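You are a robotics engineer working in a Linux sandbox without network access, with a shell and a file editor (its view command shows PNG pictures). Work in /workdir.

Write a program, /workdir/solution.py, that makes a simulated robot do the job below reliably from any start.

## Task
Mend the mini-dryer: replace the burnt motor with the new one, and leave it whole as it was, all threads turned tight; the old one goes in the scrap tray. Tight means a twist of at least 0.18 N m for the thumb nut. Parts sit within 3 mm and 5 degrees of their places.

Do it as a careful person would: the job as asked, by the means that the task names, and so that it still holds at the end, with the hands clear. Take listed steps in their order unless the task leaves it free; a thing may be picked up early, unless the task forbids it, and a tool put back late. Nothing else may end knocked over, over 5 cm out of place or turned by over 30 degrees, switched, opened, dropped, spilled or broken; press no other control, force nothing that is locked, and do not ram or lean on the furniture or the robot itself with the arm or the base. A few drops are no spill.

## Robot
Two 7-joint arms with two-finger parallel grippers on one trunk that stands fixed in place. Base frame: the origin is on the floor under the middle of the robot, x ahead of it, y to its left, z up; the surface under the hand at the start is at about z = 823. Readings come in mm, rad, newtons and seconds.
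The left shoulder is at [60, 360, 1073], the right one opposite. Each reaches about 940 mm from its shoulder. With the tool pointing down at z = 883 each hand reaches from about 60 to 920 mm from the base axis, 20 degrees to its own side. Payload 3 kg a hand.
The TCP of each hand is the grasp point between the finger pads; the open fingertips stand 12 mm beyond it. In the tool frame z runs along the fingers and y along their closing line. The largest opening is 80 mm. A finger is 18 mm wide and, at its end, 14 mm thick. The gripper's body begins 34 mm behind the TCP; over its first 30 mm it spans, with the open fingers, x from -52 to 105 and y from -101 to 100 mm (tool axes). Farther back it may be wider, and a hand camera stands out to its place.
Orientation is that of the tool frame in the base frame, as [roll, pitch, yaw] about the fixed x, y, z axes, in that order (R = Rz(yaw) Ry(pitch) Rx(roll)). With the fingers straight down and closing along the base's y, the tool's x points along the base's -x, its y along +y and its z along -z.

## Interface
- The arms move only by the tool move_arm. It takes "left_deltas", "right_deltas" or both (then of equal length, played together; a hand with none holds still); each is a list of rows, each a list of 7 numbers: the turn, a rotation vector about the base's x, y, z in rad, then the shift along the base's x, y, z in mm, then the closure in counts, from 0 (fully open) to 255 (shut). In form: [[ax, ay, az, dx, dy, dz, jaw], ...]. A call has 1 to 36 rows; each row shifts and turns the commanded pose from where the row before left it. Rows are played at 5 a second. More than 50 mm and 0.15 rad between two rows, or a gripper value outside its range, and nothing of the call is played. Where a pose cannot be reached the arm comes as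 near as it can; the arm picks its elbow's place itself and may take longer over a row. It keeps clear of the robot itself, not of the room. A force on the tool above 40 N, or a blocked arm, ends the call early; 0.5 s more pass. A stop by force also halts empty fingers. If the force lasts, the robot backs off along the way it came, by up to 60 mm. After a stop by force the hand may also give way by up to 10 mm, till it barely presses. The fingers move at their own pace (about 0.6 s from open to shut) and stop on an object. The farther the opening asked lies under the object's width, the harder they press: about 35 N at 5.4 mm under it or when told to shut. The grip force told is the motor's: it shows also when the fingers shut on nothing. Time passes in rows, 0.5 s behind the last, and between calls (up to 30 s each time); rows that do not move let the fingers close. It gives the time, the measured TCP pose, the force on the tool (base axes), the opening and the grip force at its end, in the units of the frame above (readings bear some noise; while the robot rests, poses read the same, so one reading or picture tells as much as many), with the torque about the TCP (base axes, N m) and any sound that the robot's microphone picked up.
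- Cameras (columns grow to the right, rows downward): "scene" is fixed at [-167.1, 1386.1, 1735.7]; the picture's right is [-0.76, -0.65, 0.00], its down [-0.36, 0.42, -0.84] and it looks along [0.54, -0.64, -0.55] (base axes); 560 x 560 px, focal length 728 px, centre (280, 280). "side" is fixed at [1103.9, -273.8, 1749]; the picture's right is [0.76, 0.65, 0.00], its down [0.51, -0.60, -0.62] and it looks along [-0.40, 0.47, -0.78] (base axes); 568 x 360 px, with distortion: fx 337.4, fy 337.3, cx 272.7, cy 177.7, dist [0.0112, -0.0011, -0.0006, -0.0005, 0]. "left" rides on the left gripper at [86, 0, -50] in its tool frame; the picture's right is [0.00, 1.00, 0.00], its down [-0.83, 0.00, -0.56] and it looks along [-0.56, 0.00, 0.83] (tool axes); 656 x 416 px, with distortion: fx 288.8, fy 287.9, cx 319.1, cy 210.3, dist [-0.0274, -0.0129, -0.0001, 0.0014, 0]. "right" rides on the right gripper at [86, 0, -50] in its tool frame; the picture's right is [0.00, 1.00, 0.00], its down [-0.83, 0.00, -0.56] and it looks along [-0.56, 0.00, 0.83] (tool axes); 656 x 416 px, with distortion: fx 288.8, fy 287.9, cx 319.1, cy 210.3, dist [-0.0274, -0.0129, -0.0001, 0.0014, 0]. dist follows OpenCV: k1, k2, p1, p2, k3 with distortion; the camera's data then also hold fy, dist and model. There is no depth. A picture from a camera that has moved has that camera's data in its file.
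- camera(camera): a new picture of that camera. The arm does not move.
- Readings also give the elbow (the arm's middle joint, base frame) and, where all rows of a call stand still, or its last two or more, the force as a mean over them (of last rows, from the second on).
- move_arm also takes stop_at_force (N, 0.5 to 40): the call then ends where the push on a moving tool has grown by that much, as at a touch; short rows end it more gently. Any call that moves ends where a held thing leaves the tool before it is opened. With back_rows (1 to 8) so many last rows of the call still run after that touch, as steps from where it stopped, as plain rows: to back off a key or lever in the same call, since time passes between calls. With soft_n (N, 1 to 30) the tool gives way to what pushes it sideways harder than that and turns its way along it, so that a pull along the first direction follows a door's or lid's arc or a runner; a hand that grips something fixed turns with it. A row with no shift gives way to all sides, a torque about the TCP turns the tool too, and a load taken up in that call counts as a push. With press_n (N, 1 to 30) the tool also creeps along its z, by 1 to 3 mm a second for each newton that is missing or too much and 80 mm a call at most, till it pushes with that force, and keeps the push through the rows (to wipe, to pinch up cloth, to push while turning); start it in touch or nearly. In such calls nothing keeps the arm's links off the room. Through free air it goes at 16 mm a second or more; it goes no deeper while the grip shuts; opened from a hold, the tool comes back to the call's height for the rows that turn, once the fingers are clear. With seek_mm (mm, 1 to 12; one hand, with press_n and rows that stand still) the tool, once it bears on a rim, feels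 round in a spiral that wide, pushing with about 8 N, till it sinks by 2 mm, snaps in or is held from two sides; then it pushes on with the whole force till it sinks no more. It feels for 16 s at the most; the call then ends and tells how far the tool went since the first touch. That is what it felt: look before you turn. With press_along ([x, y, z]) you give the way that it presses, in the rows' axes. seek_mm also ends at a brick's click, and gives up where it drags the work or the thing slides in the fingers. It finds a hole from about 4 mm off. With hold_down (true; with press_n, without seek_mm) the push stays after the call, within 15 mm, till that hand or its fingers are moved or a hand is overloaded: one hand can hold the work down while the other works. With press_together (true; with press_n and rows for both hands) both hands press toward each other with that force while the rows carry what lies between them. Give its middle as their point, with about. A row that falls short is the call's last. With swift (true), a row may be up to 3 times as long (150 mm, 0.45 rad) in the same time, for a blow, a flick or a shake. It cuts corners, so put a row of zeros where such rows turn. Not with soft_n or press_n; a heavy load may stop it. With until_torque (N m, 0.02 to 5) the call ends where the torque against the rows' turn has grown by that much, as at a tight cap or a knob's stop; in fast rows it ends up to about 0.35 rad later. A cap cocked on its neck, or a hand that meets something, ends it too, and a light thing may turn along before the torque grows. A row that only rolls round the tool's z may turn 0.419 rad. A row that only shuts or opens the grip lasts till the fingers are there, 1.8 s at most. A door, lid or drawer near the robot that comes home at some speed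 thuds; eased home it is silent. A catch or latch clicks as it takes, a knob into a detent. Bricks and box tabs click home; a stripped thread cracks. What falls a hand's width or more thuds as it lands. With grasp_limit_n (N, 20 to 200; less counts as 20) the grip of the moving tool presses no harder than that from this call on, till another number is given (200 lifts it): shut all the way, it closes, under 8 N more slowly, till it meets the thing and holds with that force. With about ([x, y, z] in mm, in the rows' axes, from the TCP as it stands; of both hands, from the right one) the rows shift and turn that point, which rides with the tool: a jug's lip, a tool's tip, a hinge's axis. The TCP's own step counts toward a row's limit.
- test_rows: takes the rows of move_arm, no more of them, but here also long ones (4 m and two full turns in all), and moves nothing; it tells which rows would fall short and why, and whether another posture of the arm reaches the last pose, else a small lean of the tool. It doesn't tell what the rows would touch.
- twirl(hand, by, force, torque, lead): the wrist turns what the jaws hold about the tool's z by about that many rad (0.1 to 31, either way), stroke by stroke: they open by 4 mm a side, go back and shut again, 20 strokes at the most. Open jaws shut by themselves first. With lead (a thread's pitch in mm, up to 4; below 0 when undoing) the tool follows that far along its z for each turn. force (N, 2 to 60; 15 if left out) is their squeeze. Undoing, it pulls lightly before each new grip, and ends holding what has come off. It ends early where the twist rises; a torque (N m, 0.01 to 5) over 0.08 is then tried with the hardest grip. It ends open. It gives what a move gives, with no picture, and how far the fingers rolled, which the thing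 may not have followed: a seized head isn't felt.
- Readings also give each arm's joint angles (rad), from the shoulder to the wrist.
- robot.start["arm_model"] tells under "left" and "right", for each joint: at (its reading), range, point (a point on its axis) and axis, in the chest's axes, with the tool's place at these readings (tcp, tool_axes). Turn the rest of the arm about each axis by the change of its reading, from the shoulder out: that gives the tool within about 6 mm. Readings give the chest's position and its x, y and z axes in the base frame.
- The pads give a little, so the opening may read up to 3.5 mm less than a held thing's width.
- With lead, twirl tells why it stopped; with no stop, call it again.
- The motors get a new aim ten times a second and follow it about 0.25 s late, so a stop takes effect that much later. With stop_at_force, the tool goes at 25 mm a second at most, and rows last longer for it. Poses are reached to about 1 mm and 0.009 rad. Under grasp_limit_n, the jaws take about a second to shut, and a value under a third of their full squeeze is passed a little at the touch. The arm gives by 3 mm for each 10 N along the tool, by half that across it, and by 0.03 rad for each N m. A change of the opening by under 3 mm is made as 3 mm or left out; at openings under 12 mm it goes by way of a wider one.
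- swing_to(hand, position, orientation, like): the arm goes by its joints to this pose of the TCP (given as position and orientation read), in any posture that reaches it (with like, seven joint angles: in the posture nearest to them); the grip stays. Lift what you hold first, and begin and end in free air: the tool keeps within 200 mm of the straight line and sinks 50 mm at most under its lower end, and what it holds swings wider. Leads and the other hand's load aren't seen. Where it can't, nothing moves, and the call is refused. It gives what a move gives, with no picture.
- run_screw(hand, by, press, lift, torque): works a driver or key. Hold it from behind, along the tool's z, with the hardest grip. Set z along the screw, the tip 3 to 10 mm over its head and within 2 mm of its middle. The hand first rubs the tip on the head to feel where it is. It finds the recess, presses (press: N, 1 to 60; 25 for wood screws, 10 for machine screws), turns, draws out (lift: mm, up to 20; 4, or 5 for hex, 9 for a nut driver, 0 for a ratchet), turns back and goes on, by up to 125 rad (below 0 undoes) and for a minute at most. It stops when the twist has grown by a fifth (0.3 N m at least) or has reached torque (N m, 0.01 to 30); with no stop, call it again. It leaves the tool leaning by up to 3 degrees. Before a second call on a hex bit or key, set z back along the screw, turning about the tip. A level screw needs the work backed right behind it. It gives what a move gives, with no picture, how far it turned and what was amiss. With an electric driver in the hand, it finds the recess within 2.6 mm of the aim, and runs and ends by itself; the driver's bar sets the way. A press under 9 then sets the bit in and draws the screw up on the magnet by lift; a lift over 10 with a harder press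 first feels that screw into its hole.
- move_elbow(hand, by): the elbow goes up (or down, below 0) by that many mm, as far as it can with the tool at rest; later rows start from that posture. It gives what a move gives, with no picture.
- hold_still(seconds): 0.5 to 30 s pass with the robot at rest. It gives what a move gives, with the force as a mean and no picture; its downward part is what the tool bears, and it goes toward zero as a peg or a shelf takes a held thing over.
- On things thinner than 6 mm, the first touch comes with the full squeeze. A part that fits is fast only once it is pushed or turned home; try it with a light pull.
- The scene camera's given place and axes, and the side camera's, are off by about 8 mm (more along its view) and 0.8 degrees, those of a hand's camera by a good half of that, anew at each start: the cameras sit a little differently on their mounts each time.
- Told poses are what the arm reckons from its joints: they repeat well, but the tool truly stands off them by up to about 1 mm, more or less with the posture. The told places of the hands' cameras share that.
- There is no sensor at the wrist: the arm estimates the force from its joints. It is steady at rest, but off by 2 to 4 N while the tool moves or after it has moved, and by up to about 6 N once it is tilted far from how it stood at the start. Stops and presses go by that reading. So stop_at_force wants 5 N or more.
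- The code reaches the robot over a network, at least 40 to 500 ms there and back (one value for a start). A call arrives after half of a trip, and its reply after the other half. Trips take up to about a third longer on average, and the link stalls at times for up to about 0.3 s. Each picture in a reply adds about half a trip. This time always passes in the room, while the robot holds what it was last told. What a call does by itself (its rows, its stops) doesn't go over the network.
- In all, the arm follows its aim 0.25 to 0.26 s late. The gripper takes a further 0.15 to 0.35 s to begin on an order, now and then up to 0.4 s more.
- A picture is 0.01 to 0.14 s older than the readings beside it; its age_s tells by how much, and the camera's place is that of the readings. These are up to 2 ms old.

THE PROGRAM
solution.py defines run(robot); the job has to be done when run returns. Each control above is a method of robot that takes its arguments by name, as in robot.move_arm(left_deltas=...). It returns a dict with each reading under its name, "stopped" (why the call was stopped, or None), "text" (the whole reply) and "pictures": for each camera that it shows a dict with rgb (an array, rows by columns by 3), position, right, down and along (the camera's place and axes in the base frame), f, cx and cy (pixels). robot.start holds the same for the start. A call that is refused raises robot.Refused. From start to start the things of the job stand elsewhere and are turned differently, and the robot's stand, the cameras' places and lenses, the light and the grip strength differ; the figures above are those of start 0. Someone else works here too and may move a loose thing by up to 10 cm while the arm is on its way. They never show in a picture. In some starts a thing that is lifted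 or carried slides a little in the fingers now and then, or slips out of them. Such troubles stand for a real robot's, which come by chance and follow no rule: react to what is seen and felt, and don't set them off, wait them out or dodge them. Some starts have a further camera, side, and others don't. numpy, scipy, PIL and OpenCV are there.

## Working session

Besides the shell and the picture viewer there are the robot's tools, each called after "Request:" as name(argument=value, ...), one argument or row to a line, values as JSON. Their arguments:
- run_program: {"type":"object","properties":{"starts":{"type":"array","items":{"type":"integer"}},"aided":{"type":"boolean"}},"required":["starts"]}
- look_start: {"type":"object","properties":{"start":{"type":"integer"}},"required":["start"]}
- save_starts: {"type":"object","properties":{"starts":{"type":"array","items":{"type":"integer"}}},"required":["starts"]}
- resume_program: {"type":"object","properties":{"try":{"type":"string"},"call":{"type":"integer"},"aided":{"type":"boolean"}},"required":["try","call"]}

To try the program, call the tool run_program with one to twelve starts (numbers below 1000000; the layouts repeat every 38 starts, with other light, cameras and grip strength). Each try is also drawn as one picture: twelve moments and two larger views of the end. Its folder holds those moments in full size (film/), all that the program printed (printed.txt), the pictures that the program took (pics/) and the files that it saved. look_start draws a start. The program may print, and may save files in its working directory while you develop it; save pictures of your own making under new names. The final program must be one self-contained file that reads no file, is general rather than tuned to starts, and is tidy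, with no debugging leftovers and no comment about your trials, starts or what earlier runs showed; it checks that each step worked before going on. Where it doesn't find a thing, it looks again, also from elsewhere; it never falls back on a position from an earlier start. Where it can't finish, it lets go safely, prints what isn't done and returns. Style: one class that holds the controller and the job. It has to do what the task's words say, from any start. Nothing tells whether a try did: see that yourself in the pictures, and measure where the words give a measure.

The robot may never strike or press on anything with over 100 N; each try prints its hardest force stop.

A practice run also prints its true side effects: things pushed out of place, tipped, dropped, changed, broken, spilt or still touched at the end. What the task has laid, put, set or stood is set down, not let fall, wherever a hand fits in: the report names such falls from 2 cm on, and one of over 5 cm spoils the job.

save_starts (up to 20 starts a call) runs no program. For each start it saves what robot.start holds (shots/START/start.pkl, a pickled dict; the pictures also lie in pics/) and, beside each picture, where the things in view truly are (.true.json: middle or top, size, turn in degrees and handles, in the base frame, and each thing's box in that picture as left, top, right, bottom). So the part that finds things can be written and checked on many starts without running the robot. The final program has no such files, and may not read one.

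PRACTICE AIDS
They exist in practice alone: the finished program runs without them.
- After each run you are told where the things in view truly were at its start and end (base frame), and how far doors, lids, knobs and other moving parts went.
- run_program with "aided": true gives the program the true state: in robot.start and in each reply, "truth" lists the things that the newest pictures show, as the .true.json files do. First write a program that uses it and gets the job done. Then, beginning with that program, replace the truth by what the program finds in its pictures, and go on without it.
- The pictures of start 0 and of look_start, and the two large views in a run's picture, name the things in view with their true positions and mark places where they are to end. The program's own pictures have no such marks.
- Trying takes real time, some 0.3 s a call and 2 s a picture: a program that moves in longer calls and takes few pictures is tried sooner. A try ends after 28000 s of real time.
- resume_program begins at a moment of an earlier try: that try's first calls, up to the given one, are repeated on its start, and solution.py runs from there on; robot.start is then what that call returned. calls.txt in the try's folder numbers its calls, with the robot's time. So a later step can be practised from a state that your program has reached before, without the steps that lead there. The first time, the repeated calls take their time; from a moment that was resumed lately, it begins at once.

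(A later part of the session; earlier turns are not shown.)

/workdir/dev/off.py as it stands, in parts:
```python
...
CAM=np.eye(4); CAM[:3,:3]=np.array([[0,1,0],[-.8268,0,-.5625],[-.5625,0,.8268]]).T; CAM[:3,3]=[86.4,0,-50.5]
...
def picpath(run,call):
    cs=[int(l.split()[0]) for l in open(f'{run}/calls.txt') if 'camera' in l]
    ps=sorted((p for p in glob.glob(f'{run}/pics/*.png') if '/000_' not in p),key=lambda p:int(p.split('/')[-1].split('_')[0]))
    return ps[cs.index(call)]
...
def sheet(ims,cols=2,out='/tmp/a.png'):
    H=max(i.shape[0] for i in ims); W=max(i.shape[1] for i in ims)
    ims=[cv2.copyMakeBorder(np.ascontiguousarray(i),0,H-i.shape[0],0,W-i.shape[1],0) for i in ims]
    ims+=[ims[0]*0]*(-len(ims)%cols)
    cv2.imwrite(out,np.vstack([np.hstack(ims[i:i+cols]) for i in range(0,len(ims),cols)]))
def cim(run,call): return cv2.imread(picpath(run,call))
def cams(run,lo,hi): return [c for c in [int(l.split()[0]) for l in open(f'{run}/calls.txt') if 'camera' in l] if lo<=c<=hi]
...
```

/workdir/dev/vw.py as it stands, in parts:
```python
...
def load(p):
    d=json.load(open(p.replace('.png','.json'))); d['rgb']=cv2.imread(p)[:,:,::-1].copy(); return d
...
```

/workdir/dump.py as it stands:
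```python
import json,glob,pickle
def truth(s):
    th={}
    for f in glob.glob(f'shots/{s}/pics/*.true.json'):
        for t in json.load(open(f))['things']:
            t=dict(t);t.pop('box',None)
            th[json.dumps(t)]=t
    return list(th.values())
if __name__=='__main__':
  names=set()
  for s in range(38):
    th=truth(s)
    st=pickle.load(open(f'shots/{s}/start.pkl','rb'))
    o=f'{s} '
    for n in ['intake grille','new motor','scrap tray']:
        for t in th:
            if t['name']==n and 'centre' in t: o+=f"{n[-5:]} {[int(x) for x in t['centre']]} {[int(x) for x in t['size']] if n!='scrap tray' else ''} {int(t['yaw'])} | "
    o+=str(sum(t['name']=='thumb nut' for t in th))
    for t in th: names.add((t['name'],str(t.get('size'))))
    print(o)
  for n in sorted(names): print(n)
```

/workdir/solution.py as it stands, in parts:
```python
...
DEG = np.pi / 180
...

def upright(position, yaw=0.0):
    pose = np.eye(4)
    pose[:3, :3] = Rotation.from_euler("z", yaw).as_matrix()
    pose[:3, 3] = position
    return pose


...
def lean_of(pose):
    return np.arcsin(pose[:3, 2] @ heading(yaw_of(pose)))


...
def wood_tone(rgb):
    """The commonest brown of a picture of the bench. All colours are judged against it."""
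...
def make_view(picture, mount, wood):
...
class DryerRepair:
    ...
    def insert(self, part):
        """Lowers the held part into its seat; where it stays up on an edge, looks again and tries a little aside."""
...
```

```bash
cd /workdir; cp solution.py dev/final_024.py; cmp solution.py runs/024_start198/solution.py && echo same
cat > /tmp/m.py <<'E'
import sys; sys.path.insert(0,'dev')
from off import *
def tool(p):
    pic=load(p); P=np.eye(4); P[:3,3]=pic['position']; P[:3,:3]=np.transpose([pic['right'],pic['down'],pic['along']]); return P@inv(CAM)
ims=[]
for r in sorted(glob.glob('runs/024_start*')):
    calls=[l.split() for l in open(r+'/calls.txt')]
    tw=[int(c[0]) for c in calls if c[3]=='twirl']
    i=int(np.argmax(np.diff(tw))); cs=cams(r,tw[i],tw[i+1])
    wood=wood_tone(load(f'{r}/pics/000_left.png')['rgb'])
    pick=None
    for c in cs[::-1]:
        p=picpath(r,c)
        if 'left' not in p: continue
        v=make_view(load(p),np.zeros(6),wood)
        if v.colours['amber'][:300,200:450].sum()>600 and v.colours['purple'][:300,200:450].sum()>1500: pick=c; break
    im=cim(r,pick or cs[-4]); cv2.putText(im,f'{r[-3:]} call {pick}',(5,28),0,.9,(0,255,255),2); ims.append(cv2.resize(im,None,fx=.7,fy=.7,interpolation=cv2.INTER_AREA))
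sheet(ims,4)
for s,lo,hi in ((200,110,700),(202,110,700),(209,200,330),(225,130,430)):
  r=f'runs/024_start{s}'; o=[]
  for c in cams(r,lo,hi):
    p=picpath(r,c); t=tool(p)
    if t[2,3]<1130: o.append(f"{c}{'L' if 'left' in p else 'R'}({t[0,3]:.0f},{t[1,3]:.0f},{t[2,3]:.0f},l{lean_of(t)/DEG:.0f})")
  print(s,' '.join(o))
E
python /tmp/m.py
```

```text
same
200 131L(740,-63,1036,l-8) 144L(669,32,1036,l0) 188L(624,80,1035,l0) 205L(729,-23,1036,l0) 222L(678,32,1037,l0) 238L(677,31,1005,l0) 256R(678,29,1003,l0) 275L(764,324,1108,l-15) 278L(721,394,1109,l-15) 281L(802,410,1108,l-15) 286L(768,373,977,l0) 294L(677,28,1031,l0) 305L(669,220,921,l0) 313L(678,29,984,l0) 324L(780,196,932,l0) 332L(653,4,994,l-0) 346L(676,29,1037,l-0) 352L(668,-148,918,l-0) 360L(593,98,981,l0) 373L(677,30,1037,l0) 379L(669,292,918,l0) 387L(700,-3,982,l-0) 400L(676,30,1036,l-0) 405L(624,81,1035,l-0) 434L(676,29,1036,l-0) 439L(731,-21,1035,l-0) 480L(676,30,1037,l0) 485L(624,80,1035,l0) 490L(731,-23,1036,l0) 495L(677,29,1037,l0) 500L(678,28,1037,l-0) 513L(741,-63,1036,l-8)
202 132L(802,146,1045,l0) 145L(752,236,1045,l0) 189L(706,285,1044,l0) 206L(809,179,1043,l-0) 223L(758,234,1045,l-0) 237L(757,233,1013,l-0) 259L(756,232,1012,l-0) 275R(756,11,977,l-0) 294L(803,450,1117,l-15) 297L(738,507,1117,l-15) 300L(836,539,1117,l-15) 305L(824,502,985,l-0) 313L(757,232,1039,l0) 324L(796,83,929,l0) 332L(756,232,991,l0) 351L(852,340,939,l0) 358L(806,294,1117,l-15) 361L(755,362,1117,l-15) 364L(856,374,1117,l-15) 368L(844,354,1002,l-0) 374L(896,354,940,l16) 390L(805,280,1116,l-15) 393L(755,349,1116,l-15) 396L(856,358,1116,l-15) 401L(852,325,940,l0) 409L(731,208,1002,l-0) 419L(757,232,1045,l0) 425L(765,388,926,l0) 433L(716,252,991,l0) 454L(758,233,1045,l-0) 460L(725,421,926,l0) 468L(801,146,990,l0) 481L(757,234,1045,l0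) 486L(707,285,1044,l-0) 511L(758,232,1044,l0) 516L(807,178,1044,l0) 549L(756,232,1045,l0) 554L(707,285,1043,l0) 559L(808,177,1044,l0) 564L(758,231,1045,l-0) 569L(756,231,1045,l-0) 582L(802,147,1045,l-0)
209 203L(731,254,1004,l0) 225L(739,461,1109,l-15) 228L(684,521,1109,l-15) 231L(759,553,1109,l-15) 236L(733,510,976,l0) 247L(739,442,1109,l-15) 250L(686,503,1109,l-15) 253L(762,532,1109,l-15) 258L(732,500,978,l-0) 266L(732,255,1032,l0) 277L(812,389,921,l0) 285L(731,254,984,l-0) 304L(748,83,931,l-0) 312L(696,255,995,l0) 322L(731,254,1038,l0) 328L(652,60,918,l0)
225 131L(762,110,1027,l0) 150L(715,-31,1028,l-0) 167L(739,41,1029,l-0) 183L(738,41,998,l0) 203L(739,40,996,l-0) 219R(619,-45,962,l0) 238L(727,398,1101,l-15) 241L(677,464,1101,l-15) 244L(756,488,1102,l-15) 249L(725,448,968,l-0) 257L(739,42,1024,l-0) 272L(676,212,913,l-0) 280L(738,40,976,l-0) 299L(780,277,924,l-0) 307L(772,29,987,l-0) 317L(737,40,1029,l-0) 323L(604,-132,911,l-0) 331L(728,119,974,l-0) 344L(738,40,1029,l-0) 350L(654,275,912,l-0) 361L(737,41,1029,l-0) 366L(643,192,1101,l-15) 369L(617,270,1101,l-15) 372L(699,268,1101,l-15) 377L(659,248,911,l-0) 385L(683,-12,974,l-0) 406L(737,41,1029,l-0) 411L(764,108,1028,l0)
```

View /tmp/a.png

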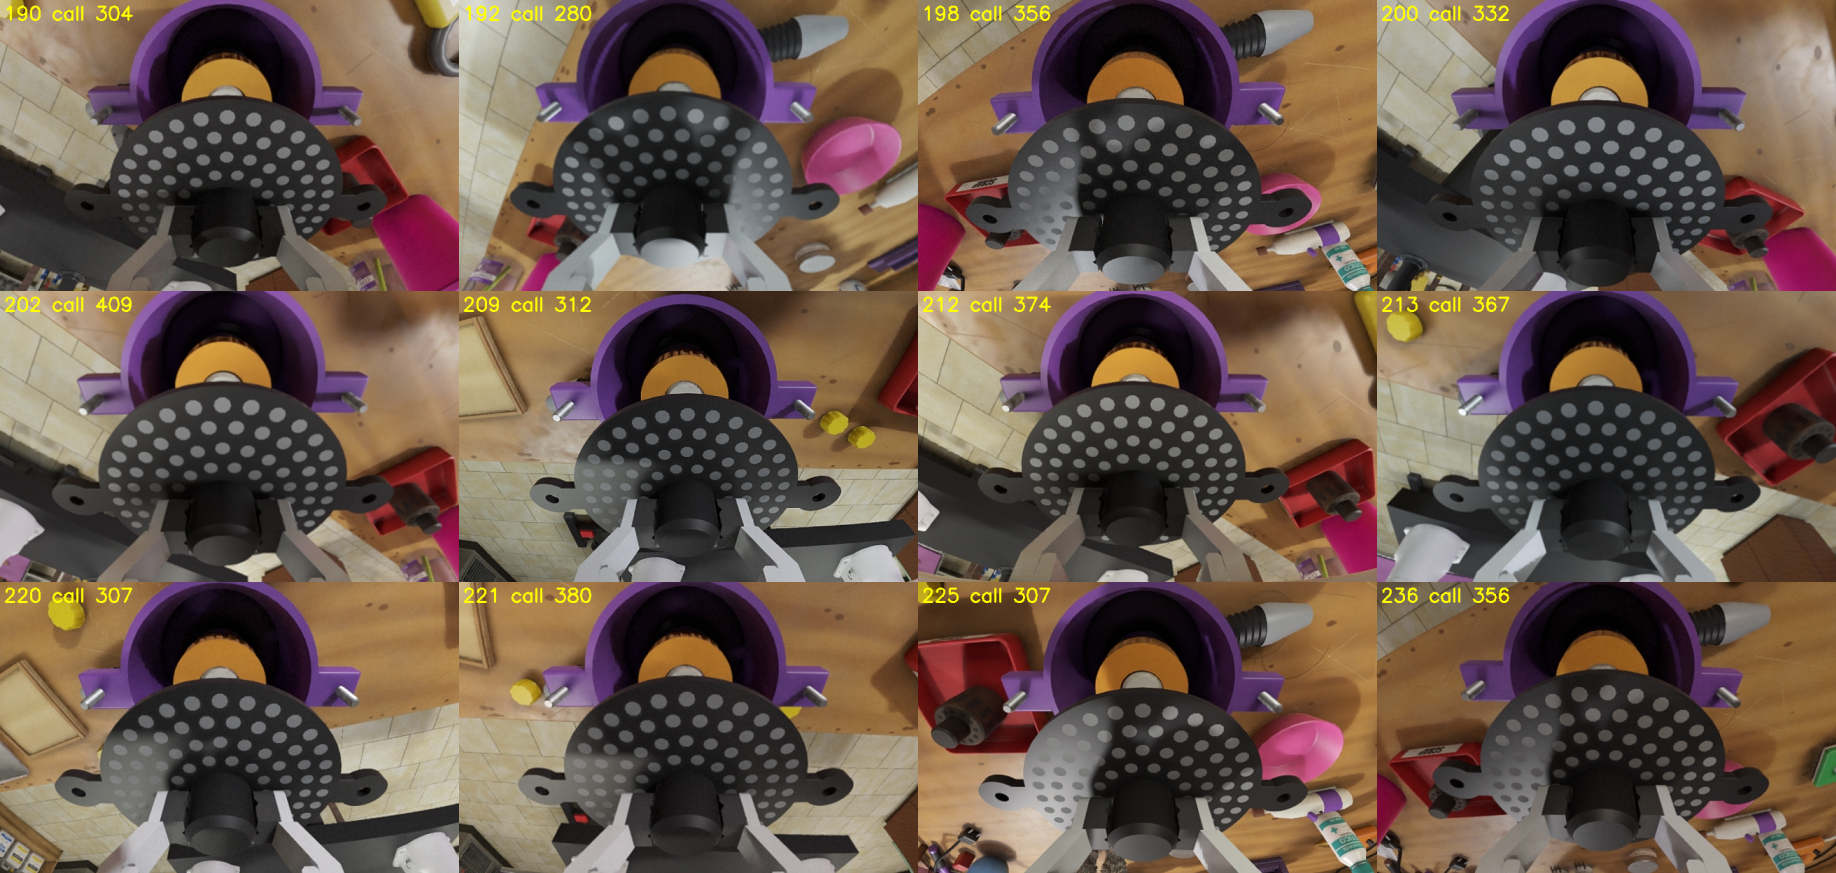

